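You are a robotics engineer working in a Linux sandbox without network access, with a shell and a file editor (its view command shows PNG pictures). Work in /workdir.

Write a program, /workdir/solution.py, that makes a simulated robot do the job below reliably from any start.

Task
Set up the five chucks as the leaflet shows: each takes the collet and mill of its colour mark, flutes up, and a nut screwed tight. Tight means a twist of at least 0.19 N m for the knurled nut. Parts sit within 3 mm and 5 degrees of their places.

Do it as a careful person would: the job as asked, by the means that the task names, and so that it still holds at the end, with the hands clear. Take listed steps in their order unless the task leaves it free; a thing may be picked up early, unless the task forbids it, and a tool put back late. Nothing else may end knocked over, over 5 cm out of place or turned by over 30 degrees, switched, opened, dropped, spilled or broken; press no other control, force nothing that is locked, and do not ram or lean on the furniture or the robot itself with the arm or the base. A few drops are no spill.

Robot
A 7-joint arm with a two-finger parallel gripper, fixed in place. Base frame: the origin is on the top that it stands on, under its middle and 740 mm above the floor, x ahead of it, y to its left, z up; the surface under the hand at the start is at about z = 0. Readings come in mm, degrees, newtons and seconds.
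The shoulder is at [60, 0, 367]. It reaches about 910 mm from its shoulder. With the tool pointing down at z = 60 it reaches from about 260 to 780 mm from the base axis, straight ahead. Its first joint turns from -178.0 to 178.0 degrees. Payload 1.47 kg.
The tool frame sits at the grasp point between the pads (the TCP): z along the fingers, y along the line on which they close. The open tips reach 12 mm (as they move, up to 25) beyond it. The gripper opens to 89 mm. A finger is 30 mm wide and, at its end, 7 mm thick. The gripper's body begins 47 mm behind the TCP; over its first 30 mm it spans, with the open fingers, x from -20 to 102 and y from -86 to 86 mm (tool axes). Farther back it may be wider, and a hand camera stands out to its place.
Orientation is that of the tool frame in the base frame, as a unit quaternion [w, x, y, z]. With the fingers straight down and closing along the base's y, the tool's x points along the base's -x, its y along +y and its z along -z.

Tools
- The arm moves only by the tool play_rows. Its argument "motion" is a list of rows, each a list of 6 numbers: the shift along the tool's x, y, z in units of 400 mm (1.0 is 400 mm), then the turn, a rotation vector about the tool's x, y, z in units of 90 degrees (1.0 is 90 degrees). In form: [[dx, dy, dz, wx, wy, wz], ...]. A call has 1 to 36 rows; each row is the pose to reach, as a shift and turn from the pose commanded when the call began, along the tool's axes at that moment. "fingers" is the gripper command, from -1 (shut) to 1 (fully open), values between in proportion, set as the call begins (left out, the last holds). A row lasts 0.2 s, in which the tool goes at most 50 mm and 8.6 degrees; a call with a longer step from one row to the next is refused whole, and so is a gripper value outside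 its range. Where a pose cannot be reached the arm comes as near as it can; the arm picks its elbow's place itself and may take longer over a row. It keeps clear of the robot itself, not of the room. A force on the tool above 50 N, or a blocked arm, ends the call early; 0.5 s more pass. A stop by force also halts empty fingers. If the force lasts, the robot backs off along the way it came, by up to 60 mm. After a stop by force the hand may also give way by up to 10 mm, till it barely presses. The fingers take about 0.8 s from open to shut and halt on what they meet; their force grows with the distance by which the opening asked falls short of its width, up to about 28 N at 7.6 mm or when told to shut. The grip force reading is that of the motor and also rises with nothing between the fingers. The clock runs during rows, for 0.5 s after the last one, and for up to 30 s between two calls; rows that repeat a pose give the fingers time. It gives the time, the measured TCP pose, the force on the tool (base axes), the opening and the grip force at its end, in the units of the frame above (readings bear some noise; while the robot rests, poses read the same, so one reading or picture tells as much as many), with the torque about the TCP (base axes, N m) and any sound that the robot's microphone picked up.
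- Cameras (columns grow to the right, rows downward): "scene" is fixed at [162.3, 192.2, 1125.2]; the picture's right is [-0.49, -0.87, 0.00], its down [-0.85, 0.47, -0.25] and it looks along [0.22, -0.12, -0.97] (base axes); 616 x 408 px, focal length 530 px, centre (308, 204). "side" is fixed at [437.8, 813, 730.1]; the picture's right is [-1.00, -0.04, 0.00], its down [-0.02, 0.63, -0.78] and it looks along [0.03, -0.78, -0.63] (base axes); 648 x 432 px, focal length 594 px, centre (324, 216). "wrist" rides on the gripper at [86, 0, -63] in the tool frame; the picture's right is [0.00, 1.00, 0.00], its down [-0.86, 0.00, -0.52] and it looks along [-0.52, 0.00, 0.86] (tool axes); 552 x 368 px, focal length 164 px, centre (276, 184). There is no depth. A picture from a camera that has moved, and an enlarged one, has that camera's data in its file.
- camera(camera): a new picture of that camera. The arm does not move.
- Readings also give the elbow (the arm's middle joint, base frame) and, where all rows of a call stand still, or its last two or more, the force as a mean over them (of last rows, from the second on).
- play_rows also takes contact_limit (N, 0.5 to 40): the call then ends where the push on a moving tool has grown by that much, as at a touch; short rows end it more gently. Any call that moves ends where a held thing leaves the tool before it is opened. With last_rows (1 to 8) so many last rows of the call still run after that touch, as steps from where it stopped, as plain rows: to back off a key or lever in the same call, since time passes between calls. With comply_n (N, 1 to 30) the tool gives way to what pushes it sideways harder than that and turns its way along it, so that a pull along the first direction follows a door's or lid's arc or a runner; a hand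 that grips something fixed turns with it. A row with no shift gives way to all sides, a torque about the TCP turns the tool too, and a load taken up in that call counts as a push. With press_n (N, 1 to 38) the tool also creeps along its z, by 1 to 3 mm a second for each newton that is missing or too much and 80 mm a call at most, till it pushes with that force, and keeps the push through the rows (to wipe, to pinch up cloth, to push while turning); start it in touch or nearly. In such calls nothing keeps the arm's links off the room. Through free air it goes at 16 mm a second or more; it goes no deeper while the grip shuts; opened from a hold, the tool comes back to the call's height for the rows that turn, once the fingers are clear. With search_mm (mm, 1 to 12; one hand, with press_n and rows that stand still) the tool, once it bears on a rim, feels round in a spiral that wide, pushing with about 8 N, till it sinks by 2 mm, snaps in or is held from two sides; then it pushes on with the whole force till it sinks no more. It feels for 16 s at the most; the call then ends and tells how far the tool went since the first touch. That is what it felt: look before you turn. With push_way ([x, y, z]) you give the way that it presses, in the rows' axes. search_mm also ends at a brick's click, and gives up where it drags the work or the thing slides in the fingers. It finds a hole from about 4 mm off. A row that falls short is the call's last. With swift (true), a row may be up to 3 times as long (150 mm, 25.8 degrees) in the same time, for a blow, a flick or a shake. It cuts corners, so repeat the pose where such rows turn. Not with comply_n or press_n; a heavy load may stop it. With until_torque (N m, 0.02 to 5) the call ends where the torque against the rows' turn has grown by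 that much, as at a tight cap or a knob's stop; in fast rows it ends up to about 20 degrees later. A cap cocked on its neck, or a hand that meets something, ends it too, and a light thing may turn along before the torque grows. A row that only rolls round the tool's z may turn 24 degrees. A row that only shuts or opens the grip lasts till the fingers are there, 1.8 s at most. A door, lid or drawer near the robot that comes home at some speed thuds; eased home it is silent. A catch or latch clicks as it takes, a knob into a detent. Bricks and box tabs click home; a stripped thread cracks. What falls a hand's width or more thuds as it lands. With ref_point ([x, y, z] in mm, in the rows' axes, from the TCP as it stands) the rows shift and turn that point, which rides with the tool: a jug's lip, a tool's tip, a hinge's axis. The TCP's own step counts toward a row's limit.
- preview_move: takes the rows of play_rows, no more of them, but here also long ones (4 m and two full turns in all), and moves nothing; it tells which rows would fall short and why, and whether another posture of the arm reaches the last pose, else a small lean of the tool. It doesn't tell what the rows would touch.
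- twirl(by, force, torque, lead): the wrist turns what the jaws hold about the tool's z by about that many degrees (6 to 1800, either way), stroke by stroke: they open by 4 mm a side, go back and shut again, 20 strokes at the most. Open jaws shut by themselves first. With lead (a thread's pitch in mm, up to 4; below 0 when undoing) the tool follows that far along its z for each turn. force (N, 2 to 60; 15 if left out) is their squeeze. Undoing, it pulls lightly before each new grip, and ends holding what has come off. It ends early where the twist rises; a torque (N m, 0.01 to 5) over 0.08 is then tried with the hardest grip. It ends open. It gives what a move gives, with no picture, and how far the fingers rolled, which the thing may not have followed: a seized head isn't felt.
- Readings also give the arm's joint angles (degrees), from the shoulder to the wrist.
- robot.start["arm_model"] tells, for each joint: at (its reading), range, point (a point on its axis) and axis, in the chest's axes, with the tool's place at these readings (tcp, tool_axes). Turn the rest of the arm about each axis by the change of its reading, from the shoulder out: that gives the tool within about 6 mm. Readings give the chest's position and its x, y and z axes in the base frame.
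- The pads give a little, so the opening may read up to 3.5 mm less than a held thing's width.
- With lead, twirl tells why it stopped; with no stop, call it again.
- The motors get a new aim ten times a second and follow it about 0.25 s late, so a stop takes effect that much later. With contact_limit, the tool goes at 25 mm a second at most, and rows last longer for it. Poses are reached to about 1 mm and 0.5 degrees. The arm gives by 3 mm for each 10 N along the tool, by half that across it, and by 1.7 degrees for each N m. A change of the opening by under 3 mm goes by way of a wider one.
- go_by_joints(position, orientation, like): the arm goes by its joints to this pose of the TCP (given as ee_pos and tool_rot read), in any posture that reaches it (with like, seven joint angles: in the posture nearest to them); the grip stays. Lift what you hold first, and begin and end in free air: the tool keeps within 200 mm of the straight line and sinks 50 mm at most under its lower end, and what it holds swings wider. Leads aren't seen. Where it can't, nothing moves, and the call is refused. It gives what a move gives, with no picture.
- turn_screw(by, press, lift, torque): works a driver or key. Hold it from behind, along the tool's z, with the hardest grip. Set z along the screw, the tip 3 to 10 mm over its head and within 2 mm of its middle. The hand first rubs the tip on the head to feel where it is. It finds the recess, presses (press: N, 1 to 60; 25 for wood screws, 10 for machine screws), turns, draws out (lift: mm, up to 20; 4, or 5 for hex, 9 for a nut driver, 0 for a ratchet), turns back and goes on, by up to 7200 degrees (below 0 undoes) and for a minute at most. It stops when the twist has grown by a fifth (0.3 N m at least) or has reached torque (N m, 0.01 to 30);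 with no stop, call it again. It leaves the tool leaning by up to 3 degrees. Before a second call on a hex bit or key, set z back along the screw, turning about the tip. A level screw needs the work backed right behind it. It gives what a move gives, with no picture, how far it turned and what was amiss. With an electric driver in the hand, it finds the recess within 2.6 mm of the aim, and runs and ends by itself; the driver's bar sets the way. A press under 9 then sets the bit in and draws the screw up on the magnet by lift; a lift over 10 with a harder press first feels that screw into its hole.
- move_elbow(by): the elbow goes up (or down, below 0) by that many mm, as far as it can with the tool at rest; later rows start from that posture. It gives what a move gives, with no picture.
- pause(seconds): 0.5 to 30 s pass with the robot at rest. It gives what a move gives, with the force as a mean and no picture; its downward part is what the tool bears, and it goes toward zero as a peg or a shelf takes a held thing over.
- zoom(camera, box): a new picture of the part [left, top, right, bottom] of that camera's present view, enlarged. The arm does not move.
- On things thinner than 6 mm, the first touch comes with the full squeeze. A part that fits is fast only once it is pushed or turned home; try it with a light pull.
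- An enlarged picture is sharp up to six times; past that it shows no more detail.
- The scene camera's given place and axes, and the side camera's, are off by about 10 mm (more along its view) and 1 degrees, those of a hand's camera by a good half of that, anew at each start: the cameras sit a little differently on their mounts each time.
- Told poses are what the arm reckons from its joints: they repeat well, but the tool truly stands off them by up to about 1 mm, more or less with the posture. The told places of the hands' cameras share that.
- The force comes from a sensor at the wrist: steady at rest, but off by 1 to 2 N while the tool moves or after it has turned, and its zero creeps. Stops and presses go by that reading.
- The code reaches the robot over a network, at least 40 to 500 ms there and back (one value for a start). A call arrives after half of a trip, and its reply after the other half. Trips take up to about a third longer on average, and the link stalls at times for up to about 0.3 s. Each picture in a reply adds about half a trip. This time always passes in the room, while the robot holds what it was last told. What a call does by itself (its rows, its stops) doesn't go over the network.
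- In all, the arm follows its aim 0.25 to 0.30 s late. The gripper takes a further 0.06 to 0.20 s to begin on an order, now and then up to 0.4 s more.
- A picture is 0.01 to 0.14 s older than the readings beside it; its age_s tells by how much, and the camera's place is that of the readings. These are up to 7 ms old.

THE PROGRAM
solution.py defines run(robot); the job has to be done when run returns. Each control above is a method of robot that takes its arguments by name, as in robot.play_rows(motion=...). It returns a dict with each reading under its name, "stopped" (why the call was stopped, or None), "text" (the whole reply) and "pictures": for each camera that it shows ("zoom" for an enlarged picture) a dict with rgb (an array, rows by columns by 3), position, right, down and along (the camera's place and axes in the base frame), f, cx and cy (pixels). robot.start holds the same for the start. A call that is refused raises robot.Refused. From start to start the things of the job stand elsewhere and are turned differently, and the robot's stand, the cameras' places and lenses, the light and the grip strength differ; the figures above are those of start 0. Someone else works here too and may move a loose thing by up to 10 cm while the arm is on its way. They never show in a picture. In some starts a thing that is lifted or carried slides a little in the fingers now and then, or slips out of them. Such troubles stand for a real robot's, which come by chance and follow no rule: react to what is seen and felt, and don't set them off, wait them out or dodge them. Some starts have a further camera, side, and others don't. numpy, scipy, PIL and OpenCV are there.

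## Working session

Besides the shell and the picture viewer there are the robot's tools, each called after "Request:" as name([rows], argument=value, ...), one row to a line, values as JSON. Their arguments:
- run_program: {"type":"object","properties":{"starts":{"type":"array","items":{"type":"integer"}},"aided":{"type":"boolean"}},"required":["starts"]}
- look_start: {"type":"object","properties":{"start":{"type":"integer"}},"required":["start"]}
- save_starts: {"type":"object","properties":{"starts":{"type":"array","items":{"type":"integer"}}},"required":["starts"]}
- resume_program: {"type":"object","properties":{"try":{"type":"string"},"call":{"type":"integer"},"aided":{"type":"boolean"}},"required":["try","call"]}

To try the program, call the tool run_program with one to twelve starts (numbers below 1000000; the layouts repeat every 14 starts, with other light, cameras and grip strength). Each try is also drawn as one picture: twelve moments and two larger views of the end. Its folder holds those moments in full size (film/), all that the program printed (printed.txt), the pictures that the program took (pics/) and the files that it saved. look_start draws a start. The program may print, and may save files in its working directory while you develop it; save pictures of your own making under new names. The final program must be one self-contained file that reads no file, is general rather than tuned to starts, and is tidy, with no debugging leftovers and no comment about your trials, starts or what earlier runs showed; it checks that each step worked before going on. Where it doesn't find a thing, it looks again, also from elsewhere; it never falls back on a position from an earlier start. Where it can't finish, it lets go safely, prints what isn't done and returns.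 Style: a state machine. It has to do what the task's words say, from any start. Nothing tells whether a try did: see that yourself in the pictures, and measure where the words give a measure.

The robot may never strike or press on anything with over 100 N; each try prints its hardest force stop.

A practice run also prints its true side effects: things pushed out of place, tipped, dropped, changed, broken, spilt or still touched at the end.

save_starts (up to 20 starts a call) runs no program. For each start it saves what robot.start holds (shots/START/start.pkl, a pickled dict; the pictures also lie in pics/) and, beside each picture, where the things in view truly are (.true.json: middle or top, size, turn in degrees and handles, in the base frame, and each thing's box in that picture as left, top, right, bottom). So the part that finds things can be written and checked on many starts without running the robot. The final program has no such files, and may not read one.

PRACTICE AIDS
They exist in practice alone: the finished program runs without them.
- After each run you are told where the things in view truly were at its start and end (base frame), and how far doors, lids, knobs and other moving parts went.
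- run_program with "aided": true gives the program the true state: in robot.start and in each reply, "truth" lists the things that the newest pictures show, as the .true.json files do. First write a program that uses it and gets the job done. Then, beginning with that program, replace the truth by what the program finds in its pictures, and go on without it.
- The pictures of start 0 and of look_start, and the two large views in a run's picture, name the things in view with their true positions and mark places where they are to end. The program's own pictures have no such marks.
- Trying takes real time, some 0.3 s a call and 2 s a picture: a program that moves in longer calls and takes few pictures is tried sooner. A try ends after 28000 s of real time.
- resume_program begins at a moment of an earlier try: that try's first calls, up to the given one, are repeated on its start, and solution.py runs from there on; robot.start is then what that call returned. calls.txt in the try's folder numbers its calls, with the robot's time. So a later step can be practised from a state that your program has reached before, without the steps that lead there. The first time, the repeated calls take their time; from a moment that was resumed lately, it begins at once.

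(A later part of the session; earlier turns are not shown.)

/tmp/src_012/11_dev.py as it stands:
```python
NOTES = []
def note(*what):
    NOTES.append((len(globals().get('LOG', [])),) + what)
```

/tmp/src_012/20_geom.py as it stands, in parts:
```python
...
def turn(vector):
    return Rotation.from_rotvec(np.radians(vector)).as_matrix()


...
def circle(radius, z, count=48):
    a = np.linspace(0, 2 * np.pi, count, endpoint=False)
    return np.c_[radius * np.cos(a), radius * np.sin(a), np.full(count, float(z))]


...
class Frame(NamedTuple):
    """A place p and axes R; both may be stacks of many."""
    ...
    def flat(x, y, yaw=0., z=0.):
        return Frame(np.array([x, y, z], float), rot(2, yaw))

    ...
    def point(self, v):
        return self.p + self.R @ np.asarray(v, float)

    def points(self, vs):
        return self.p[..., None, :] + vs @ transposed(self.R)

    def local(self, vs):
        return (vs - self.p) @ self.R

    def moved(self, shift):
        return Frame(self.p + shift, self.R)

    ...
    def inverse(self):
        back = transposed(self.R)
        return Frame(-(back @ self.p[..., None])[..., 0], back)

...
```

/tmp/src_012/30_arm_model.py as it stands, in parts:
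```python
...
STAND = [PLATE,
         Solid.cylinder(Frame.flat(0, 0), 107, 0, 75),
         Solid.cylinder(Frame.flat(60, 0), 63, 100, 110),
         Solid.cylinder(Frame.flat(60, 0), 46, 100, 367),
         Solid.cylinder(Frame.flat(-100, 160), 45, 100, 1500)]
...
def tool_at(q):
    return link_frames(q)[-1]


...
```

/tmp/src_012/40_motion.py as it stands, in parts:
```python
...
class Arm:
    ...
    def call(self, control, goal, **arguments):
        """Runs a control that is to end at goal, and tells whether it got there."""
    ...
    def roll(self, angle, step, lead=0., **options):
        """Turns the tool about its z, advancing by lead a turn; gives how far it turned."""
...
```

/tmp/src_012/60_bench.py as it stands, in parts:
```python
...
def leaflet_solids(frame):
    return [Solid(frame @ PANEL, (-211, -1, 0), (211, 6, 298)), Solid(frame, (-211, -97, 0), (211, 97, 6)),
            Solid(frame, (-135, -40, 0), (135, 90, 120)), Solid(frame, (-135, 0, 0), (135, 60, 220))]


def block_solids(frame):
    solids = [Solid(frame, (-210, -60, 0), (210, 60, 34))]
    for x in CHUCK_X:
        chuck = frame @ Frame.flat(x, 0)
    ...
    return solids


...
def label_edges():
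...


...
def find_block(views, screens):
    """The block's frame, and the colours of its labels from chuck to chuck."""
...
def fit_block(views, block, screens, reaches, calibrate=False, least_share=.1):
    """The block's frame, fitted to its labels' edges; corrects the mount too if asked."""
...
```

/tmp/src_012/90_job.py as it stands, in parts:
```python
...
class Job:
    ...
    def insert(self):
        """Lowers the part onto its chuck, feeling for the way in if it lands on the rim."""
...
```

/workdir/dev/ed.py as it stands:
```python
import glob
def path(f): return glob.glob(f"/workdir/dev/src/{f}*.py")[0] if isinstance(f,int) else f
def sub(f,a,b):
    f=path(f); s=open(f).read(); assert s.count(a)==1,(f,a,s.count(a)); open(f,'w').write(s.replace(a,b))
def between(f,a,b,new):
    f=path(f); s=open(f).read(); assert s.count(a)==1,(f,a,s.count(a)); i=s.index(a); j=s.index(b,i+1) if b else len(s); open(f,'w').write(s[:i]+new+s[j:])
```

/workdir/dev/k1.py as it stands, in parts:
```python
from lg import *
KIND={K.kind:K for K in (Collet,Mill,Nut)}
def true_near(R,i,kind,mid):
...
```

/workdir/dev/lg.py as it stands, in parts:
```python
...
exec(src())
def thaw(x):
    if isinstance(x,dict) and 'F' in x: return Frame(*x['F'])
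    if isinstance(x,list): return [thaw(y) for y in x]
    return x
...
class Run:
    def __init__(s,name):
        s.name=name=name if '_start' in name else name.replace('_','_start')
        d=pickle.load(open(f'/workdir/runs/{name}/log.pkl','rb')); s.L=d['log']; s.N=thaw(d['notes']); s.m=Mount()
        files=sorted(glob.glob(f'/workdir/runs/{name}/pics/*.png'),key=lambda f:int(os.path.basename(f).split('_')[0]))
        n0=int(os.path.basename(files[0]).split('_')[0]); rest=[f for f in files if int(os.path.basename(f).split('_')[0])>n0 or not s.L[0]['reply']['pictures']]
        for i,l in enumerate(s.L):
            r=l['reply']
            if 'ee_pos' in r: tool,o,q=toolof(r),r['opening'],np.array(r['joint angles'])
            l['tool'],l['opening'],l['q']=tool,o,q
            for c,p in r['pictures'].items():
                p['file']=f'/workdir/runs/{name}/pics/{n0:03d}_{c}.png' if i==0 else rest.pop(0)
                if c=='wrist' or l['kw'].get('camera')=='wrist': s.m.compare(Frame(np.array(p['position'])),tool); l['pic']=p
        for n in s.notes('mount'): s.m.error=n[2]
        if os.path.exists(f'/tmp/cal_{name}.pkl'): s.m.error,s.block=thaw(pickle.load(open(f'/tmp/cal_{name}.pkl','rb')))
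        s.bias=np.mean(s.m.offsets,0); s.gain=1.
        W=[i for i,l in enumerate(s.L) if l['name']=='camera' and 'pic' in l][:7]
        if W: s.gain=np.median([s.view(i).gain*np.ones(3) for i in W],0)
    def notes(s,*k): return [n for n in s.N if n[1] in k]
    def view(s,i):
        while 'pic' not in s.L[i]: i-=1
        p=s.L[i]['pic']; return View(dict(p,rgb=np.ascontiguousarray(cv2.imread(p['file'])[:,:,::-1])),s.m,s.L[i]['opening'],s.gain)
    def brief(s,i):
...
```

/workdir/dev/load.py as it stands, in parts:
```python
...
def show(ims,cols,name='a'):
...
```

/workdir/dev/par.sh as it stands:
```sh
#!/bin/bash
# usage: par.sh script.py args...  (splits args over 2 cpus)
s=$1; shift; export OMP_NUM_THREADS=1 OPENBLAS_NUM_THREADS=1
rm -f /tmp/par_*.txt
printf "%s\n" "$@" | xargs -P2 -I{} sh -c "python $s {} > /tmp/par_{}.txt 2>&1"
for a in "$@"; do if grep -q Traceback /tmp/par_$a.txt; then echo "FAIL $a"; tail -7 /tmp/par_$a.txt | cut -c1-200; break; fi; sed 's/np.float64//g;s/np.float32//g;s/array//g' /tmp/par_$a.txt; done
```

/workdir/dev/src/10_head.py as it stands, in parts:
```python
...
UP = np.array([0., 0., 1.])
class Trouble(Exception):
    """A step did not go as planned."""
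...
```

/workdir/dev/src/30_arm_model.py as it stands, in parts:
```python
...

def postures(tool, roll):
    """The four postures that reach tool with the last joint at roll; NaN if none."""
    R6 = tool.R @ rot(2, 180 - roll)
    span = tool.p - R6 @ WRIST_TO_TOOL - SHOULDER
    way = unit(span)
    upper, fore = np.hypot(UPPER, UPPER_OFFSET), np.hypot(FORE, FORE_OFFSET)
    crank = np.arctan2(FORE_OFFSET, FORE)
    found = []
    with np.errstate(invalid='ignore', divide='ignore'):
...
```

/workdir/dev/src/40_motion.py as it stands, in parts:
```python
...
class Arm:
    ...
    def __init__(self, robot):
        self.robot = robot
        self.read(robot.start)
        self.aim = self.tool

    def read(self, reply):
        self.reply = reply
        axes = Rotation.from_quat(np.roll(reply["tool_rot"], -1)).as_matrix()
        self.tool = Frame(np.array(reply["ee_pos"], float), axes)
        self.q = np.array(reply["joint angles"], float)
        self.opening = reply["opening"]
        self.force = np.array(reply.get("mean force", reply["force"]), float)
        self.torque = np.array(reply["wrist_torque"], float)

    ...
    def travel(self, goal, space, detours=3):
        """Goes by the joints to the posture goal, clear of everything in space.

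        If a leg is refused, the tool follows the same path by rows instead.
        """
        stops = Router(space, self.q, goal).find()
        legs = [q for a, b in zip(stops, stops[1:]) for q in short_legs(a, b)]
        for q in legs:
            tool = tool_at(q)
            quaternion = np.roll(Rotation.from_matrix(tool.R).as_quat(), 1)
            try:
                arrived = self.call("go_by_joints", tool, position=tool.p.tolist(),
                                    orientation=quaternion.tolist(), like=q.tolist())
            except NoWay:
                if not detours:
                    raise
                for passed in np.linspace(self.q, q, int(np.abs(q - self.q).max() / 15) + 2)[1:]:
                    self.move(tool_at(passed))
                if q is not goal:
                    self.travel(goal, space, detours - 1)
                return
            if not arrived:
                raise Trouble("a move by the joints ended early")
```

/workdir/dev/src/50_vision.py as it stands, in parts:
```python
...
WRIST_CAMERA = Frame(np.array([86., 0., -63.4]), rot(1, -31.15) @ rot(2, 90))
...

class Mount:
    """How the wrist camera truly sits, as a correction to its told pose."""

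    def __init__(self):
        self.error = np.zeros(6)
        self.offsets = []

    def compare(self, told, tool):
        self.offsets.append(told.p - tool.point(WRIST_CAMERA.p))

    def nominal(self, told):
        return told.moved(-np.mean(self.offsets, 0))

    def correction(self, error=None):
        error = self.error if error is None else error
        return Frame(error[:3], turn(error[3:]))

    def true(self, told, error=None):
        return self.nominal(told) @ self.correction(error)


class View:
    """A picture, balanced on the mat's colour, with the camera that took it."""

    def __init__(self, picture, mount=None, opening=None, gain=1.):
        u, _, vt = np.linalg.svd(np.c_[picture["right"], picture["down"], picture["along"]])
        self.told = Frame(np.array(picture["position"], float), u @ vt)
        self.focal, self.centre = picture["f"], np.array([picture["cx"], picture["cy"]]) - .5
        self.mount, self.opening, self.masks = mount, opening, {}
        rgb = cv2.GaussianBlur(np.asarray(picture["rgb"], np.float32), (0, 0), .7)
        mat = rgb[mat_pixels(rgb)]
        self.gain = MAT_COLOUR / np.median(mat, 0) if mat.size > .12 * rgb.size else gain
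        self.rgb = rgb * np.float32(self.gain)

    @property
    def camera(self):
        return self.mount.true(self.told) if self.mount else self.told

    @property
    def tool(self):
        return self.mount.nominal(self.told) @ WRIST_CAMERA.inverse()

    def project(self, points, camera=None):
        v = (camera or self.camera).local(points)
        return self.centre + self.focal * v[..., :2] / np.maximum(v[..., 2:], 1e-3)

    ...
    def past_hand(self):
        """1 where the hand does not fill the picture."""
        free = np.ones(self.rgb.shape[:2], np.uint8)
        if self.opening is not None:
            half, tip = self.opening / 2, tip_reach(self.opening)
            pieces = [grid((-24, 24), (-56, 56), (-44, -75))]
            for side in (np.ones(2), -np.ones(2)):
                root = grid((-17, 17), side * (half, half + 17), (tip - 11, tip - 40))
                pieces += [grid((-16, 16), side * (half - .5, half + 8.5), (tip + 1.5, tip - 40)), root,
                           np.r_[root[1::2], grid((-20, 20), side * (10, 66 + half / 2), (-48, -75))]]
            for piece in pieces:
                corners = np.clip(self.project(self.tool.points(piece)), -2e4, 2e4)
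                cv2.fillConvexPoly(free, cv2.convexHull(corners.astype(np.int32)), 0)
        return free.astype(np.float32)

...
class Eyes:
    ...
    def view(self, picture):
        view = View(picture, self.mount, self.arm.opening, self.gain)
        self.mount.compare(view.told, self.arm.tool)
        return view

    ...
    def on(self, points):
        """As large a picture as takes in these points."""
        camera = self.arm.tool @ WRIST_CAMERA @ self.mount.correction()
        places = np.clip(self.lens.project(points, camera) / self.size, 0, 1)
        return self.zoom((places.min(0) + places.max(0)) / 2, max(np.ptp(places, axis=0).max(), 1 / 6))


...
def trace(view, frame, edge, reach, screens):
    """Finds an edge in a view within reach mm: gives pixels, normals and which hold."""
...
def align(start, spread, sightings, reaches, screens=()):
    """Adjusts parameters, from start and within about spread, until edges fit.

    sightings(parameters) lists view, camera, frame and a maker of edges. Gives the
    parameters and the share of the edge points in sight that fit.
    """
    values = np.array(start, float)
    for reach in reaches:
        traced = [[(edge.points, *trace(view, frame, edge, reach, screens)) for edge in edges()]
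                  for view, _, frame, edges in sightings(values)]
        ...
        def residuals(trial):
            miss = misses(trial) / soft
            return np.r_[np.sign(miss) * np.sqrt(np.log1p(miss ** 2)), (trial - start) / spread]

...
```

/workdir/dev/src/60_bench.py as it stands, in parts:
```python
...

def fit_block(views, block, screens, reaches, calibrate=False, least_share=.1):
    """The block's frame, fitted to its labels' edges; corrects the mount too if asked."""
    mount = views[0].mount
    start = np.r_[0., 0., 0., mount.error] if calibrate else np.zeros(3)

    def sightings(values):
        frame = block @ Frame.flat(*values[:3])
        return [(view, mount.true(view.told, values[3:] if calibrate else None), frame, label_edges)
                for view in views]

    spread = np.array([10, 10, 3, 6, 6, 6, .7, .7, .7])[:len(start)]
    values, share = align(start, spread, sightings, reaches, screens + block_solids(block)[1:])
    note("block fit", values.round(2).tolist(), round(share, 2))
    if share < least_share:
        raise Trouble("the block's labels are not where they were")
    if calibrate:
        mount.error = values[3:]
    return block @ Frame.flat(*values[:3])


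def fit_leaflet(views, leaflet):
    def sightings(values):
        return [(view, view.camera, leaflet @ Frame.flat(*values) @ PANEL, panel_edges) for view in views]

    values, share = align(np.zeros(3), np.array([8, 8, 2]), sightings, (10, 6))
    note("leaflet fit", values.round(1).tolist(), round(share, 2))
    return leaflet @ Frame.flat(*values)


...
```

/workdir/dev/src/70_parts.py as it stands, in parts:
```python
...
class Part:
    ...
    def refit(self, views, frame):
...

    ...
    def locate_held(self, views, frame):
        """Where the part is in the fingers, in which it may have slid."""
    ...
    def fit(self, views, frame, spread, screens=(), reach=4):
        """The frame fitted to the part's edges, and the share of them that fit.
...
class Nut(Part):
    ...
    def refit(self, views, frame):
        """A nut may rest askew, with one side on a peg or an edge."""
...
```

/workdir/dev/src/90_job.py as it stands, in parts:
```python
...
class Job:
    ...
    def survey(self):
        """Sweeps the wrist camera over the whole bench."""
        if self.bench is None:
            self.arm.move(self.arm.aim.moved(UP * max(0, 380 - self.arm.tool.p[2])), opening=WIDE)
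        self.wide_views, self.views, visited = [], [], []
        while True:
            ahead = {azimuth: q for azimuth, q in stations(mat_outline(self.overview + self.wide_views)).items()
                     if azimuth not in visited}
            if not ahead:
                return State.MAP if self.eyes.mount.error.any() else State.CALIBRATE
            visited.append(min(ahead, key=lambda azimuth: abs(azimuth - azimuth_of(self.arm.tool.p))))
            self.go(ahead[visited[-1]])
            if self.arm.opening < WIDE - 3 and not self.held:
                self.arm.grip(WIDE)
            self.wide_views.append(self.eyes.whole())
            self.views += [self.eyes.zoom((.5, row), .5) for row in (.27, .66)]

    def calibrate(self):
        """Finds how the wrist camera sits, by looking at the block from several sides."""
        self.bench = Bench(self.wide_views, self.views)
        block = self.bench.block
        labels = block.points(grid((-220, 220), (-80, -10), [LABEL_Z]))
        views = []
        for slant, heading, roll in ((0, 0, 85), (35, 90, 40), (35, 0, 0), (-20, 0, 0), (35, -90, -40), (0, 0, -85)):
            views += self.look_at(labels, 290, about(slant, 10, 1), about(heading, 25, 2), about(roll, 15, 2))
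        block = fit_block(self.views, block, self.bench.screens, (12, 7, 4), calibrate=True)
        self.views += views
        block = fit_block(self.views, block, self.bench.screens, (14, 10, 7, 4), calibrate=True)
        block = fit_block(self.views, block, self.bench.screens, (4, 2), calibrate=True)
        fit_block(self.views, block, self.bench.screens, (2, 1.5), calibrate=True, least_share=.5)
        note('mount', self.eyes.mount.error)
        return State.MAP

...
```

```bash
cd /workdir/dev; cat > k4.py <<'E'
from k1 import *
np.set_printoptions(precision=2)
R=Run(sys.argv[1]); n=R.notes('mount')[0][0]; ks=[k for k in range(n) if R.L[k]['name']=='zoom']; V=[R.view(k) for k in ks]
block=R.notes('bench')[0][2]; e=label_edges()[0]; T=[]
for k,v in zip(ks,V):
    px,nn,seen,found,sc=trace(v,block,e,3,block_solids(block)[1:]+STAND[:4])
    if found.sum()>20: T.append((v,e.points[found],px[found],nn[found],sc))
def res(x,parts=False):
    f=block@Frame.flat(*x[:3]); o=[(((v.project(f.points(P),R.m.true(v.told,x[3:9]))-px)*nn).sum(1)/sc+x[9]) for v,P,px,nn,sc in T]
    return o if parts else np.concatenate(o)
def tcp(err):
    p=(WRIST_CAMERA@R.m.correction(err)).local(np.array([0,0,20.])); return (p-WRIST_CAMERA.local(np.array([0,0,20.])))
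x=least_squares(res,np.r_[0,0,0,R.m.error,0],loss='soft_l1',f_scale=1.).x
print(sys.argv[1],R.m.error,tcp(R.m.error),'\n   ',x[3:],tcp(x[3:9]),np.array([np.median(abs(r)) for r in res(x,True)]),'held y',np.median([n[2].point(UP*30)[1] for n in R.notes('aim')]).round(2))
E
./par.sh k4.py 012_113 011_106 012_112 012_119 012_114 012_118; python - <<'E'
import sys; sys.path.insert(0,'/workdir/dev')
from k1 import *
R=Run('012_113')
for k in (21,23,26,28,30,32):
    l=R.L[k]
    print(k,l['name'],np.array(l['reply']['ee_pos'])-l['kw']['position'],(np.array(R.L[k+1]['pic']['position'])-l['tool'].point(WRIST_CAMERA.p)).round(2).tolist(),l['reply']['time'])
E
```

```text
012_113 [-0.91 -1.49 -3.63 -0.16  0.05 -0.59] [0.47 1.16 3.72] 
    [-1.3  -1.89 -4.09 -0.19  0.07 -0.52  0.15] [0.86 1.5  4.2 ] [0.18 0.19 0.23 0.7  0.79 0.76 0.5 ] held y 1.44
011_106 [ 4.42 -7.89  3.3  -0.02  0.06 -0.02] [-4.55  7.86 -3.3 ] 
    [ 4.58 -7.94  3.28 -0.02  0.04 -0.06  0.12] [-4.71  7.9  -3.27] [0.44 0.25 0.27 0.32 0.29 0.4  0.57 0.28] held y -1.01
012_112 [ 2.76 -4.07 -4.87 -0.12 -0.69 -0.61] [-1.67  3.79  4.96] 
    [ 2.63 -3.87 -4.88 -0.09 -0.67 -0.6   0.14] [-1.57  3.66  4.96] [0.19 0.14 0.18 0.14 0.08 0.11 0.16] held y 0.31
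012_119 [ 0.73  4.1   2.84  0.06  0.29 -0.55] [-1.56 -4.   -2.88] 
    [ 0.82  4.05  2.77  0.05  0.28 -0.54  0.01] [-1.62 -3.96 -2.8 ] [0.14 0.18 0.15 0.12 0.08 0.09 0.12] held y 0.37
012_114 [ -2.37  -0.3  -14.17  -0.16   0.28   0.24] [ 1.86 -0.07 14.26] 
    [ -2.64  -0.14 -14.13  -0.13   0.32   0.27   0.21] [ 2.05 -0.16 14.21] [0.1  0.22 0.15 0.16 0.37 0.36 0.16 0.21] held y 0.0
012_118 [-0.22  0.72 -7.7  -0.11  0.14  0.55] [ 0.19 -0.97  7.76] 
    [-0.01  0.65 -7.72 -0.13  0.11  0.53 -0.13] [ 0.05 -0.93  7.79] [0.18 0.14 0.1  0.2  0.15 0.07 0.14] held y -0.16
21 go_by_joints [-0.   0.2 -0.2] [-0.84, -0.18, -0.07] 29.7
23 go_by_joints [ 0.2 -0.7 -0.2] [-0.9, 0.55, 0.21] 32.7
26 go_by_joints [-0.1  0.2  0. ] [-0.46, 0.17, 0.15] 40.5
28 go_by_joints [ 0.3 -0.4 -0.2] [-1.21, 0.19, -0.24] 44.9
30 go_by_joints [-0.1 -0.2 -0.4] [-1.33, -0.01, 0.25] 48.7
32 go_by_joints [ 0.1 -0.9 -0.3] [-1.12, 0.2, 0.44] 51.5
```

```bash
cd /workdir/dev; cat > k5.py <<'E'
from k1 import *
np.set_printoptions(precision=2)
R=Run(sys.argv[1]); n=R.notes('mount')[0][0]; ks=[k for k in range(n) if R.L[k]['name']=='zoom']; V=[R.view(k) for k in ks]
block=R.notes('bench')[0][2]; e=label_edges()[0]; T=[]
for k,v in zip(ks,V):
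    px,nn,seen,found,sc=trace(v,block,e,3,block_solids(block)[1:]+STAND[:4])
    if found.sum()>20: T.append((v,e.points[found],px[found],nn[found],sc,R.L[k]['q']))
def tcp(err):
    p=(WRIST_CAMERA@R.m.correction(err)).local(np.array([0,0,20.])); return (p-WRIST_CAMERA.local(np.array([0,0,20.])))
hy=np.median([n[2].point(UP*30)[1] for n in R.notes('aim')]).round(2)
for mode in ('joint','focal'):
  def res(x,parts=False):
    f=block@Frame.flat(*x[:3]); o=[]
    for v,P,px,nn,sc,q in T:
        cam=R.m.true(v.told,x[3:9])
        if mode=='joint': u=v.project(f.points(P),tool_at(q+x[10:])@tool_at(q).inverse()@cam)
        else:
            w=(v.project(f.points(P),cam)-v.centre)/v.focal; u=v.centre+v.focal*w*(1+x[10]*.2+x[11]*.2*(w**2).sum(1)[:,None])
        o.append(((u-px)*nn).sum(1)/sc+x[9])
    return o if parts else np.concatenate(o+[x[10:]/.1])
  x=least_squares(res,np.r_[0,0,0,R.m.error,np.zeros(8)],loss='soft_l1',f_scale=1.).x
  print(sys.argv[1],mode,x[10:],'dtcp',tcp(x[3:9])-tcp(R.m.error),np.array([np.median(abs(r)) for r in res(x,True)]),'held y',hy)
E
./par.sh k5.py 012_113 011_106 012_112 012_114
```

```text
012_113 joint [-0.   -0.12 -0.03 -0.01  0.08 -0.13 -0.  ] dtcp [1.32 2.22 0.63] [0.16 0.24 0.25 0.09 0.14 0.11 0.17] held y 1.44
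012_113 focal [ 0.   -0.02  0.    0.    0.    0.    0.  ] dtcp [0.35 0.34 0.3 ] [0.25 0.19 0.22 0.69 0.87 0.73 0.57] held y 1.44
011_106 joint [ 0.   -0.11  0.04 -0.1  -0.18  0.14 -0.  ] dtcp [-1.08 -0.18 -0.8 ] [0.24 0.18 0.23 0.21 0.12 0.08 0.19 0.19] held y -1.01
011_106 focal [0.01 0.   0.   0.   0.   0.   0.  ] dtcp [-0.25  0.07  0.98] [0.36 0.24 0.28 0.32 0.29 0.39 0.58 0.26] held y -1.01
012_112 joint [-0.   -0.02  0.02  0.04  0.01 -0.01  0.  ] dtcp [ 0.04 -0.34  0.09] [0.17 0.12 0.17 0.09 0.08 0.07 0.18] held y 0.31
012_112 focal [0.01 0.01 0.   0.   0.   0.   0.  ] dtcp [ 0.19 -0.07  0.59] [0.18 0.13 0.18 0.13 0.09 0.13 0.16] held y 0.31
012_114 joint [-0.    0.02  0.06  0.04  0.01 -0.07 -0.  ] dtcp [0.3  0.38 0.44] [0.14 0.19 0.18 0.15 0.1  0.18 0.1  0.18] held y 0.0
012_114 focal [0.01 0.   0.   0.   0.   0.   0.  ] dtcp [ 0.24 -0.09  0.36] [0.19 0.19 0.12 0.17 0.38 0.35 0.15 0.19] held y 0.0
```

```bash
cd /workdir/dev; python - <<'E'
from ed import *
sub(30,'''def postures(tool, roll):''','''def drift(readings, errors):
    """What takes a told pose to the true one, if the joints' readings have these errors."""
    return tool_at(readings + errors) @ tool_at(readings).inverse()


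def postures(tool, roll):''')
sub(40,'''        self.robot = robot
        self.read''','''        self.robot = robot
        self.joint_errors = np.zeros(7)
        self.read''')
sub(40,'''        self.tool = Frame(np.array(reply["ee_pos"], float), axes)
        self.q = np.array(reply["joint angles"], float)
''','''        self.told = Frame(np.array(reply["ee_pos"], float), axes)
        self.readings = np.array(reply["joint angles"], float)
        self.tool = drift(self.readings, self.joint_errors) @ self.told
        self.q = self.readings + self.joint_errors
''')
sub(40,'''            tool = tool_at(q)
            quaternion = np.roll(Rotation.from_matrix(tool.R).as_quat(), 1)
            try:
                arrived = self.call("go_by_joints", tool, position=tool.p.tolist(),''','''            told = tool_at(q - self.joint_errors)
            quaternion = np.roll(Rotation.from_matrix(told.R).as_quat(), 1)
            try:
                arrived = self.call("go_by_joints", tool_at(q), position=told.p.tolist(),''')
between(50,'class Mount:','class View:','''class Mount:
    """Corrects the wrist camera's told poses.

    error holds the camera's shift and turn on the hand, then the errors of the joints' readings.
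    """
    SPREAD = np.repeat([6, .7, .12], [3, 3, 7])

    def __init__(self):
        self.error = np.zeros(len(self.SPREAD))
        self.offsets = []

    def compare(self, camera, tool):
        self.offsets.append(camera.p - tool.point(WRIST_CAMERA.p))

    def on_hand(self):
        return WRIST_CAMERA @ Frame(self.error[:3], turn(self.error[3:6]))

    def true(self, view, error):
        told = view.told.moved(-np.mean(self.offsets, 0))
        return drift(view.readings, error[6:]) @ told @ Frame(error[:3], turn(error[3:6]))

    def correct(self, views):
        for view in views:
            view.camera = self.true(view, self.error)
            view.tool = view.camera @ self.on_hand().inverse()


''')
sub(50,'''    """A picture, balanced on the mat's colour, with the camera that took it."""

    def __init__(self, picture, mount=None, opening=None, gain=1.):''','''    """A picture, balanced on the mat's colour, with the camera that took it; that may ride on an arm."""

    def __init__(self, picture, arm=None, gain=1.):''')
sub(50,'self.told = Frame(np.array(picture["position"]','self.camera = self.told = Frame(np.array(picture["position"]')
sub(50,'''        self.mount, self.opening, self.masks = mount, opening, {}
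''','''        self.tool, self.readings, self.opening = (arm.tool, arm.readings, arm.opening) if arm else (None,) * 3
        self.masks = {}
''')
between(50,'''    @property
    def camera''','    def project','')
sub(50,'if self.opening is not None:','if self.tool:')
sub(50,'''        view = View(picture, self.mount, self.arm.opening, self.gain)
        self.mount.compare(view.told, self.arm.tool)
''','''        view = View(picture, self.arm, self.gain)
        self.mount.compare(view.told, self.arm.told)
        self.mount.correct([view])
''')
sub(50,'self.arm.tool @ WRIST_CAMERA @ self.mount.correction()','self.arm.tool @ self.mount.on_hand()')
between(60,'def fit_block','def fit_leaflet','''def fit_block(views, block, screens, reaches, mount=None, least_share=.1):
    """The block's frame, fitted to its labels' edges; a mount is calibrated along with it."""
    start, spread = np.zeros(3), np.array([10, 10, 3])
    if mount:
        start, spread = np.r_[start, mount.error], np.r_[spread, mount.SPREAD]

    def sightings(values):
        frame = block @ Frame.flat(*values[:3])
        return [(view, mount.true(view, values[3:]) if mount else view.camera, frame, label_edges) for view in views]

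    values, share = align(start, spread, sightings, reaches, screens + block_solids(block)[1:])
    note("block fit", values.round(2).tolist(), round(share, 2))
    if share < least_share:
        raise Trouble("the block's labels are not where they were")
    if mount:
        mount.error = values[3:]
        mount.correct(views)
    return block @ Frame.flat(*values[:3])


''')
sub(50,'"""Adjusts parameters, from start and within about spread, until edges fit.','"""Adjusts parameters, from start and within about spread of zero, until edges fit.')
sub(50,'(trial - start) / spread]','trial / spread]')
between(90,'        block = fit_block(self.views, block, self.bench.screens, (12, 7, 4)',"        note('mount'",'''        block = fit_block(self.views, block, screens, (12, 7, 4), mount)
        self.views += views
        for reaches, least_share in (((14, 10, 7, 4), .1), ((4, 2), .1), ((2, 1.5), .5)):
            mount.correct(self.views + self.wide_views)
            block = fit_block(self.views, block, screens, reaches, mount, least_share)
        self.arm.joint_errors = mount.error[6:]
''')
sub(90,'''        block = self.bench.block
        labels''','''        block, screens, mount = self.bench.block, self.bench.screens, self.eyes.mount
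        labels''')
sub(90,'State.MAP if self.eyes.mount.error.any() else','State.MAP if self.arm.joint_errors.any() else')
sub('lg.py',"for n in s.notes('mount'): s.m.error=n[2]","for n in s.notes('mount'): s.m.error=np.r_[n[2],np.zeros(7)][:13]")
sub('lg.py',"return View(dict(p,rgb=np.ascontiguousarray(cv2.imread(p['file'])[:,:,::-1])),s.m,s.L[i]['opening'],s.gain)","l=s.L[i]; v=View(dict(p,rgb=np.ascontiguousarray(cv2.imread(p['file'])[:,:,::-1])),NS(tool=l['tool'],readings=l['q'],opening=l['opening']),s.gain); s.m.correct([v]); return v")
sub('lg.py',"def thaw","from types import SimpleNamespace as NS\ndef thaw")
E
grep -n "\.mount\b" src/*.py | grep -v "self.mount" ; rm -f /tmp/cal_*.pkl
cat > k2.py <<'E'
# recalibrates a run offline as the program would, and stores the result
from k1 import *
np.set_printoptions(precision=2)
s=sys.argv[1]; R=Run(s); i0=R.notes('mount')[0][0]; ic=[n[0] for n in R.notes('state') if n[2]=='CALIBRATE'][0]; old=np.r_[R.notes('mount')[0][2],np.zeros(7)][:13]
m=R.m; m.error=np.zeros(13); t0=time.time()
Z=[i for i,l in enumerate(R.L[:i0]) if l['name']=='zoom']; V=[R.view(i) for i in Z if i<ic]; W=[R.view(i) for i in Z if i>=ic]
scr=STAND[:4]+leaflet_solids(R.notes('bench')[0][3][0])[:1]
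block,_=find_block(V,scr); block=fit_block(V,block,scr,(7,4,2)); block=fit_block(V,block,scr,(12,7,4),m); V+=W
for reaches in ((14,10,7,4),(4,2),(2,1.5)): m.correct(V); block=fit_block(V,block,scr,reaches,m)
pickle.dump((m.error,dict(F=(block.p,block.R))),open(f'/tmp/cal_{R.name}.pkl','wb')); share=NOTES[-1][3]; dt=time.time()-t0
H=[]
for n in R.notes('held')[:8]:
    v=R.view(n[0]-1); p=KIND[n[2]](n[3]); f=v.tool@R.L[n[0]-1]['tool'].inverse()@n[4]; g=p.locate_held([v],f); H.append(v.tool.local(g.point(UP*p.mark))[1])
E=[]
for n in R.notes('locate')[:12]:
    p=KIND[n[2]](n[3]); f,sh=p.refit([R.view(n[0]-1)],n[4]); mid=f.point(UP*p.height/2); t=true_near(R,n[0]-1,n[2],mid)
    if t and t['tilt']<2 and sh>.5 and abs(mid[2]-t['centre'][2])<1: E.append(mid-t['centre'])
print(s,m.error[6:],share,'%ds'%dt,'held y %.2f'%np.median(H),'locate',np.median(E,0)[:2],np.std(E,0)[:2])
E
./par.sh k2.py 012_112 012_113 012_114 012_117 012_118 012_119 011_101 011_102 011_106 011_111
```

```text
src/90_job.py:185:        block, screens, mount = self.bench.block, self.bench.screens, self.eyes.mount
src/90_job.py:196:        note('mount', self.eyes.mount.error)
012_112 [ 0.   -0.04  0.01  0.06 -0.   -0.03 -0.  ] 0.99 6s held y 0.43 locate [-0.76 -0.04] [0.33 0.3 ]
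012_113 [-0.   -0.13 -0.05 -0.    0.07 -0.15 -0.02] 0.99 4s held y 0.23 locate [0.29 0.27] [0.3  0.21]
012_114 [-0.    0.01  0.08  0.06  0.   -0.08  0.  ] 1.0 4s held y -0.14 locate [0.58 0.91] [0.34 0.32]
012_117 [-0.   -0.03 -0.    0.07 -0.04  0.04 -0.01] 1.0 4s held y 0.34 locate [-0.72 -1.67] [0.32 0.36]
012_118 [ 0.   -0.    0.   -0.04 -0.01  0.05  0.01] 1.0 3s held y -0.05 locate [-0.04  0.13] [0.33 0.45]
012_119 [-0.   -0.01 -0.03  0.03 -0.   -0.02 -0.02] 1.0 4s held y 0.33 locate [-0.56 -0.51] [0.38 0.24]
011_101 [-0.   -0.05  0.05 -0.04 -0.01  0.05  0.  ] 0.56 5s held y 0.18 locate [-0.29  0.23] [0.86 0.84]
011_102 [-0.   -0.12  0.01  0.05  0.02 -0.    0.01] 1.0 4s held y 0.38 locate [-0.28 -0.34] [0.36 0.35]
011_106 [-0.   -0.07 -0.01 -0.13 -0.2   0.16  0.01] 1.0 4s held y 0.17 locate [ 0.16 -0.08] [0.36 0.97]
011_111 [-0.   -0.01  0.03 -0.04 -0.03 -0.01 -0.  ] 1.0 4s held y 0.26 locate [-0.32 -0.21] [0.42 0.28]
```

```bash
cd /workdir/dev; cat > k6.py <<'E'
from k1 import *
R=Run(sys.argv[1]); n=R.notes('mount')[0][0]; ks=[k for k in range(n) if R.L[k]['name']=='zoom']; print(R.m.error.round(2).tolist(),R.notes('mount')[0][2].round(2).tolist())
block=R.block; e=label_edges()[0]; ims=[]
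for k in ks:
    v=R.view(k); px,nn,seen,found,sc=trace(v,block,e,7,block_solids(block)[1:]+STAND[:4])
    if found.sum()>10:
        im=v.rgb.clip(0,255).astype(np.uint8)
        for u,w,ok in zip(v.project(block.points(e.points)),px,found):
            cv2.circle(im,tuple(np.int32(np.clip(u,-1e3,1e3)*16)),24,(255,0,255),-1,cv2.LINE_AA,4)
            if ok: cv2.circle(im,tuple(np.int32(w*16)),16,(0,255,255),-1,cv2.LINE_AA,4)
        ims.append(im)
show(ims[-6:],3)
E
python k6.py 011_101
```

```text
[-5.95, 2.01, -6.77, 0.54, -0.26, 0.12, -0.0, -0.05, 0.05, -0.04, -0.01, 0.05, 0.0] [-5.94, 2.06, -7.03, 0.54, -0.25, 0.1]Traceback (most recent call last):
  File "/workdir/dev/k6.py", line 5, in <module>
    v=R.view(k); px,nn,seen,found,sc=trace(v,block,e,7,block_solids(block)[1:]+STAND[:4])
                                                       ~~~~~~~~~~~~^^^^^^^
  File "<string>", line 839, in block_solids
TypeError: unsupported operand type(s) for @: 'dict' and 'Frame'
```

View /workdir/view/a.png

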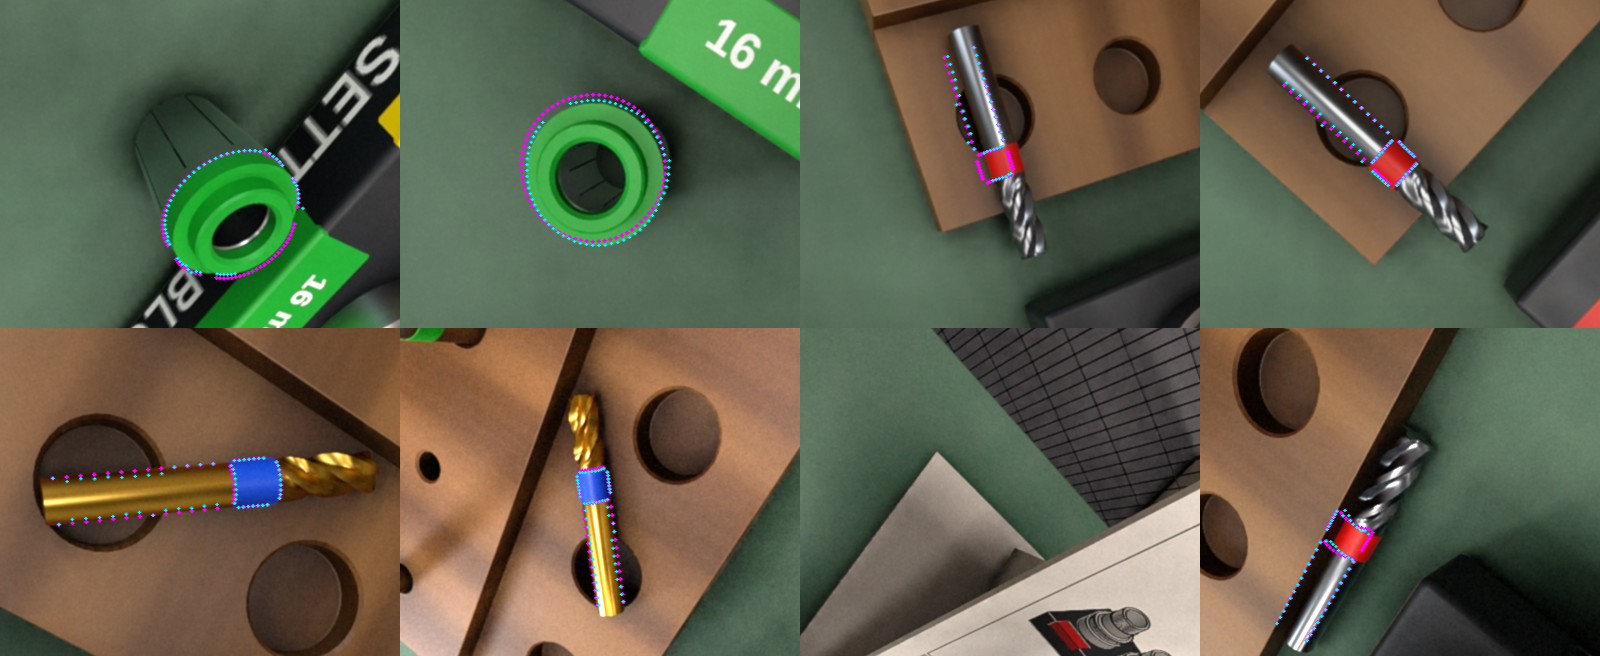

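```bash
cd /workdir/dev; sed -i "s/thaw(pickle.load(open(f'\/tmp\/cal_{name}.pkl','rb')))/thaw(list(pickle.load(open(f'\/tmp\/cal_{name}.pkl','rb'))))/" lg.py; python k6.py 011_101 && cat >> k2.py <<'E'
if os.environ.get('V'):
    for n in NOTES:
        if n[1]=='block fit': print(n[2][:9],n[3])
E
V=1 python k2.py 011_101
```

```text
[-5.95, 2.01, -6.77, 0.54, -0.26, 0.12, -0.0, -0.05, 0.05, -0.04, -0.01, 0.05, 0.0] [-5.94, 2.06, -7.03, 0.54, -0.25, 0.1]
011_101 [-0.   -0.05  0.05 -0.04 -0.01  0.05  0.  ] 0.56 5s held y 0.18 locate [-0.29  0.23] [0.86 0.84]
[0.51, -5.24, 0.29] 0.41
[-5.59, 0.19, -0.6, -3.6, 1.29, -4.03, 0.2, -0.4, 0.43] 0.6
[0.18, 1.49, 0.02, -6.22, 1.87, -6.76, 0.53, -0.28, 0.09] 0.9
[2.55, 4.42, -2.85, -5.95, 1.95, -6.89, 0.54, -0.27, 0.09] 0.65
[-0.24, -0.65, 0.38, -5.95, 2.01, -6.77, 0.54, -0.26, 0.12] 0.56
```

View /workdir/view/a.png

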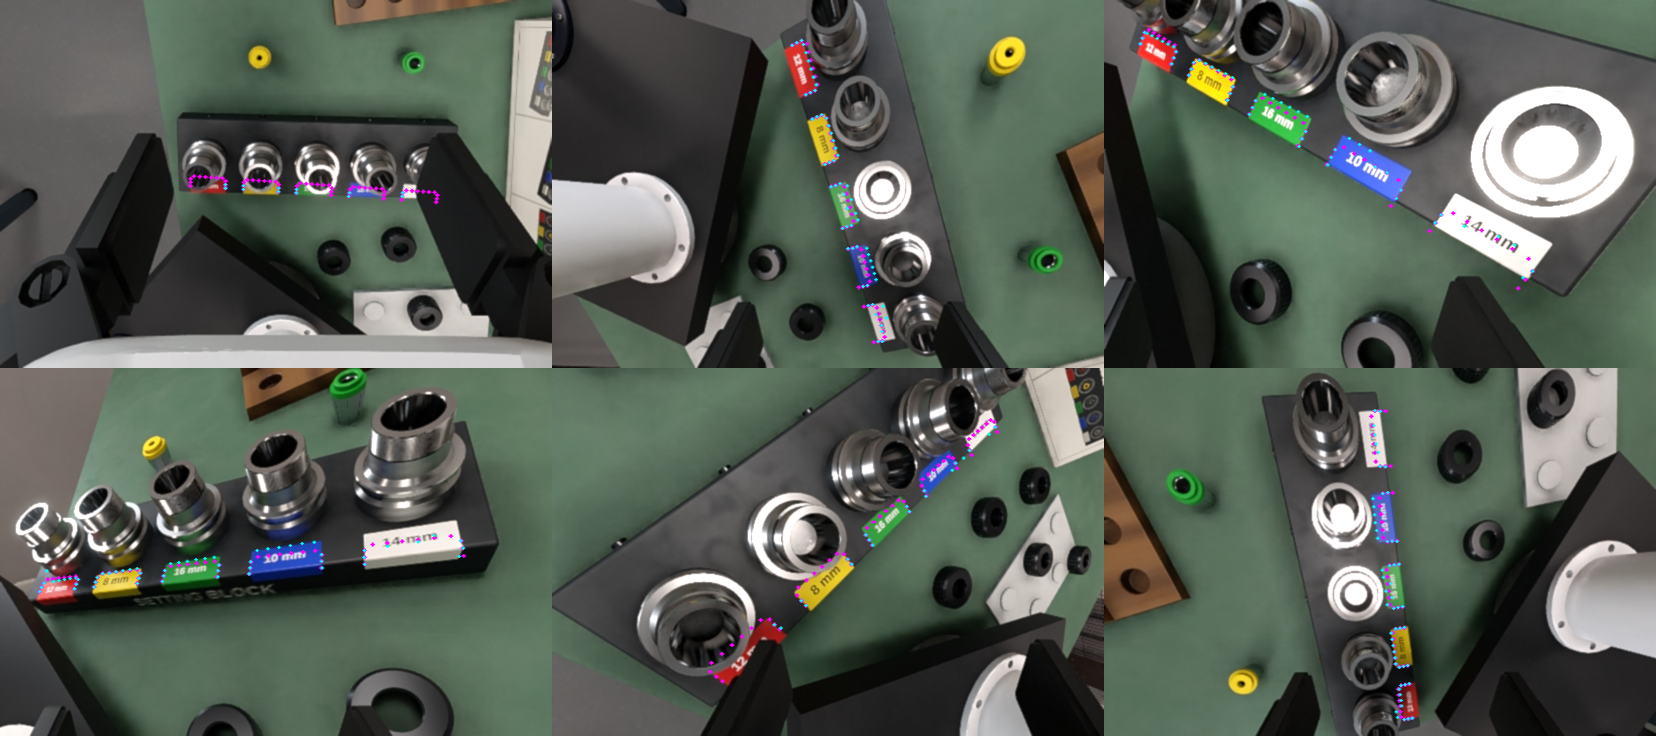

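```bash
cd /workdir/dev; sed 's/^s=sys.argv\[1\]; R=Run/import lg\n_ls=least_squares\ndef ls(f,x,**k):\n    r=_ls(f,x,**k); print(len(r.fun),round((f(x)**2).sum()),round(2*r.cost),r.nfev,r.x[:3]); return r\nlg.least_squares=ls\ns=sys.argv[1]; R=Run/' k2.py > /tmp/k7.py; cp /tmp/k7.py k7.py; python k7.py 011_101
```

```text
84 119 58 12 [ 0.21 -5.59  0.46]
103 124 123 12 [ 0.45 -5.22  0.27]
98 101 101 12 [ 0.51 -5.24  0.29]
107 64 44 12 [-0.78  5.45  0.69]
66 23 16 9 [-1.25  6.7   0.05]
49 15 12 7 [-5.59  0.19 -0.6 ]
361 454 139 8 [0.12 9.54 0.13]
144 9 8 5 [0.16 0.54 0.18]
357 488 235 12 [0.74 9.26 0.1 ]
150 29 14 7 [0.18 1.49 0.02]
339 455 380 12 [ 1.3   2.75 -1.47]
265 191 160 12 [ 2.55  4.42 -2.85]
334 288 284 12 [-0.12 -0.37  0.23]
337 267 265 12 [-0.24 -0.65  0.38]
57 18 6 6 [-0.8  -0.32 -0.  ]
57 9 9 6 [-0.82 -0.33 -0.  ]
57 17 17 8 [-0.82 -0.36 -0.  ]
56 38 37 12 [-0.9  -0.46 -0.  ]
58 11 9 6 [ 0.05 -0.39 -0.  ]
57 10 10 5 [ 0.06 -0.38 -0.  ]
57 16 16 7 [ 0.04 -0.37 -0.  ]
57 28 28 12 [-0.02 -0.33 -0.  ]
57 4 4 5 [-0.13  0.09 -0.  ]
56 5 5 5 [-0.14  0.12 -0.  ]
56 8 8 5 [-0.15  0.12 -0.  ]
56 19 19 7 [-0.15  0.12 -0.  ]
46 21 20 12 [ 0.12 -0.58 -0.  ]
45 26 26 12 [ 0.2  -0.69 -0.  ]
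44 37 37 12 [ 0.25 -0.63  0.  ]
42 45 44 12 [ 0.24 -0.68  0.  ]
56 14 12 6 [ 0.21  0.22 -0.  ]
57 17 17 6 [ 0.18  0.25 -0.  ]
57 26 26 6 [ 0.17  0.28 -0.  ]
54 37 37 9 [ 0.12  0.28 -0.  ]
24 9 2 6 [-0.52 -0.8   0.  ]
22 2 2 5 [-0.45 -0.88  0.  ]
23 3 3 7 [-0.43 -0.97  0.  ]
23 6 6 8 [-0.46 -0.98  0.  ]
21 2 1 5 [-0.38 -0.23  0.  ]
21 1 1 5 [-0.38 -0.23  0.  ]
21 3 3 7 [-0.41 -0.26  0.  ]
22 9 9 12 [-0.5  -0.31 -0.  ]
23 2 2 6 [-0.21 -0.17  0.  ]
22 2 2 6 [-0.19 -0.26  0.  ]
21 2 2 7 [-0.25 -0.19 -0.  ]
21 6 6 12 [-0.3  -0.21 -0.  ]
79 8 1 5 [ 0.    0.48 -0.  ]
79 2 2 4 [ 0.02  0.49 -0.  ]
79 4 4 4 [ 0.01  0.49 -0.  ]
79 10 10 5 [ 0.01  0.48 -0.  ]
81 26 17 6 [ 0.08  0.64 -0.  ]
81 10 10 5 [ 0.09  0.59 -0.  ]
81 11 11 7 [ 0.08  0.57 -0.  ]
81 33 32 11 [ 0.01  0.53 -0.  ]
79 10 0 5 [-0.15  0.53  0.  ]
79 0 0 4 [-0.14  0.54  0.  ]
79 1 1 3 [-0.14  0.54  0.  ]
79 3 3 4 [-0.14  0.54  0.  ]
81 13 2 6 [-0.16  0.63 -0.  ]
81 3 3 5 [-0.15  0.62 -0.  ]
81 7 7 5 [-0.16  0.61 -0.  ]
81 22 22 9 [-0.18  0.58 -0.  ]
79 29 1 6 [ 0.39  0.9  -0.  ]
79 2 2 5 [ 0.38  0.91 -0.  ]
79 5 5 5 [ 0.37  0.9  -0.  ]
79 15 15 8 [ 0.35  0.89 -0.  ]
79 7 1 5 [0.07 0.44 0.  ]
79 1 1 4 [0.07 0.44 0.  ]
79 2 2 4 [0.07 0.45 0.  ]
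79 7 7 6 [0.06 0.44 0.  ]
79 20 0 5 [0.03 0.8  0.  ]
79 1 1 4 [0.02 0.8  0.  ]
79 1 1 4 [0.02 0.8  0.  ]
79 4 4 4 [0.02 0.8  0.  ]
81 15 2 6 [-0.08  0.65 -0.  ]
81 4 4 4 [-0.09  0.66 -0.  ]
81 7 7 5 [-0.09  0.67 -0.  ]
81 19 19 6 [-0.09  0.69 -0.  ]
57 21 15 9 [ 0.8  -0.25 -0.  ]
57 20 20 7 [ 0.83 -0.22 -0.  ]
57 29 29 7 [ 0.81 -0.23 -0.  ]
57 51 51 8 [ 0.83 -0.21 -0.  ]
57 26 19 10 [ 1.36 -1.1   0.  ]
57 27 27 8 [ 1.37 -1.03  0.  ]
57 41 41 8 [ 1.35 -1.04  0.  ]
57 66 65 11 [ 1.26 -1.08  0.  ]
79 10 4 5 [ 0.48 -0.36  0.  ]
79 1 1 3 [ 0.48 -0.36  0.  ]
79 2 2 4 [ 0.48 -0.35  0.  ]
79 5 5 4 [ 0.48 -0.34  0.  ]
79 9 0 5 [ 0.56 -0.26 -0.  ]
79 1 1 4 [ 0.57 -0.28 -0.  ]
79 2 2 4 [ 0.57 -0.28 -0.  ]
79 6 6 5 [ 0.57 -0.29 -0.  ]
011_101 [-0.   -0.05  0.05 -0.04 -0.01  0.05  0.  ] 0.56 5s held y 0.18 locate [-0.29  0.23] [0.86 0.84]
```

```bash
cd /workdir/dev; rm k7.py; python - <<'E'
from ed import *
between(60,'def fit_block','def fit_leaflet','''def fit_block(views, block, screens, reaches, mount=None, least_share=.1):
    """The block's frame, fitted to its labels' edges; a mount is calibrated along with it."""
    def sightings(values):
        frame = block @ Frame.flat(*values[:3])
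        return [(view, mount.true(view, values[3:]) if mount else view.camera, frame, label_edges) for view in views]

    for reach in reaches:
        start, spread = np.zeros(3), np.array([10, 10, 3])
        if mount:
            start, spread = np.r_[start, mount.error], np.r_[spread, mount.SPREAD]
        values, share = align(start, spread, sightings, [reach], screens + block_solids(block)[1:])
        block = block @ Frame.flat(*values[:3])
        if mount:
            mount.error = values[3:]
            mount.correct(views)
    note("block fit", values.round(2).tolist(), round(share, 2))
    if share < least_share:
        raise Trouble("the block's labels are not where they were")
    return block


''')
between(90,'        for reaches, least_share in',"        self.arm.joint_errors =",'''        mount.correct(views)
        fit_block(self.views, block, screens, (14, 10, 7, 4, 4, 2, 1.5), mount, least_share=.6)
        mount.correct(self.wide_views)
''')
sub('k2.py',"for reaches in ((14,10,7,4),(4,2),(2,1.5))","for reaches in ((14,10,7,4,4,2,1.5),)")
E
./par.sh k2.py 012_112 012_113 012_114 012_117 012_118 012_119 011_101 011_102 011_106 011_111 | cut -d']' -f2-;  ./par.sh x1.py 012_113 012_117 012_118 012_119
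```

```text
 0.99 3s held y 0.48 locate [-0.75 -0.08] [0.32 0.3 ]
 0.99 3s held y 0.24 locate [0.29 0.25] [0.3  0.22]
 1.0 3s held y -0.18 locate [0.6  0.91] [0.34 0.32]
 0.99 4s held y 0.34 locate [-0.75 -1.75] [0.32 0.37]
 1.0 5s held y -0.04 locate [-0.02  0.12] [0.33 0.45]
 1.0 3s held y 0.34 locate [-0.55 -0.52] [0.38 0.24]
 0.91 3s held y 0.21 locate [-0.27  0.7 ] [0.34 0.35]
 1.0 3s held y 0.42 locate [-0.31 -0.39] [0.37 0.35]
 1.0 3s held y 0.19 locate [ 0.09 -0.04] [0.35 0.87]
 1.0 3s held y 0.26 locate [-0.3  -0.21] [0.42 0.28]
113 211 collet red 82 OK  [ 0.  -0.8 -3.3] 82 [0.72, 0.12, -0.13] [0.84, 0.62, -0.07] [0.47, 0.15, 0.16] [0.82, 0.66, 0.01]
113 377 collet blue 82 NONE [-0.4 -0.1 -1.8] 82 [0.24, 0.07, -0.18] [0.64, 0.38, 0.15] [0.53, 0.09, -0.0] [0.67, 0.49, 0.08]
   +0.81/0.69 +0.66/0.60 +0.87/0.76 +0.77/0.60 -0.21/0.29 FALSE1340 0.40/0.48
117 137 collet red 82 NONE [-0.8 -1.1  0. ] 82 [0.8, 0.25, -0.09] [-0.02, 0.67, 0.3] [-0.08, 0.15, -0.14] [0.81, 0.32, 0.25]
   -0.29/0.25 -0.23/0.29 -0.51/0.28 +1.00/0.51 +0.99/0.58 -0.53/0.25
118 382 mill red 0 NONE [  0.2  -0.3 -48.8] 180 [0.07, 0.27, -0.03] [0.59, 0.2, 0.0] [0.0, 0.31, 0.59] [0.35, 0.32, 0.19]
   +0.91/0.70 +0.78/0.77 -0.30/0.23 -0.00/0.00 -0.65/0.14 FALSE694 0.62/0.41 FALSE763 0.67/0.48 FALSE965 0.61/0.41
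119 291 mill red 90 OK  [ 2.5 -0.   4.7] 90 [0.87, 0.19, 0.12] [0.96, 0.62, 0.75] [0.86, 0.14, -0.07] [0.98, 0.6, 0.71]
119 358 mill blue 0 OK  [-0.5  0.1  2.5] 0 [0.94, 0.59, 0.44] [0.47, 0.15, 0.0] [0.95, 0.52, 0.18] [0.94, 0.61, 0.44]
   +1.00/0.97 +1.00/0.97 +1.00/0.70 -0.70/0.30 +0.62/0.62
```

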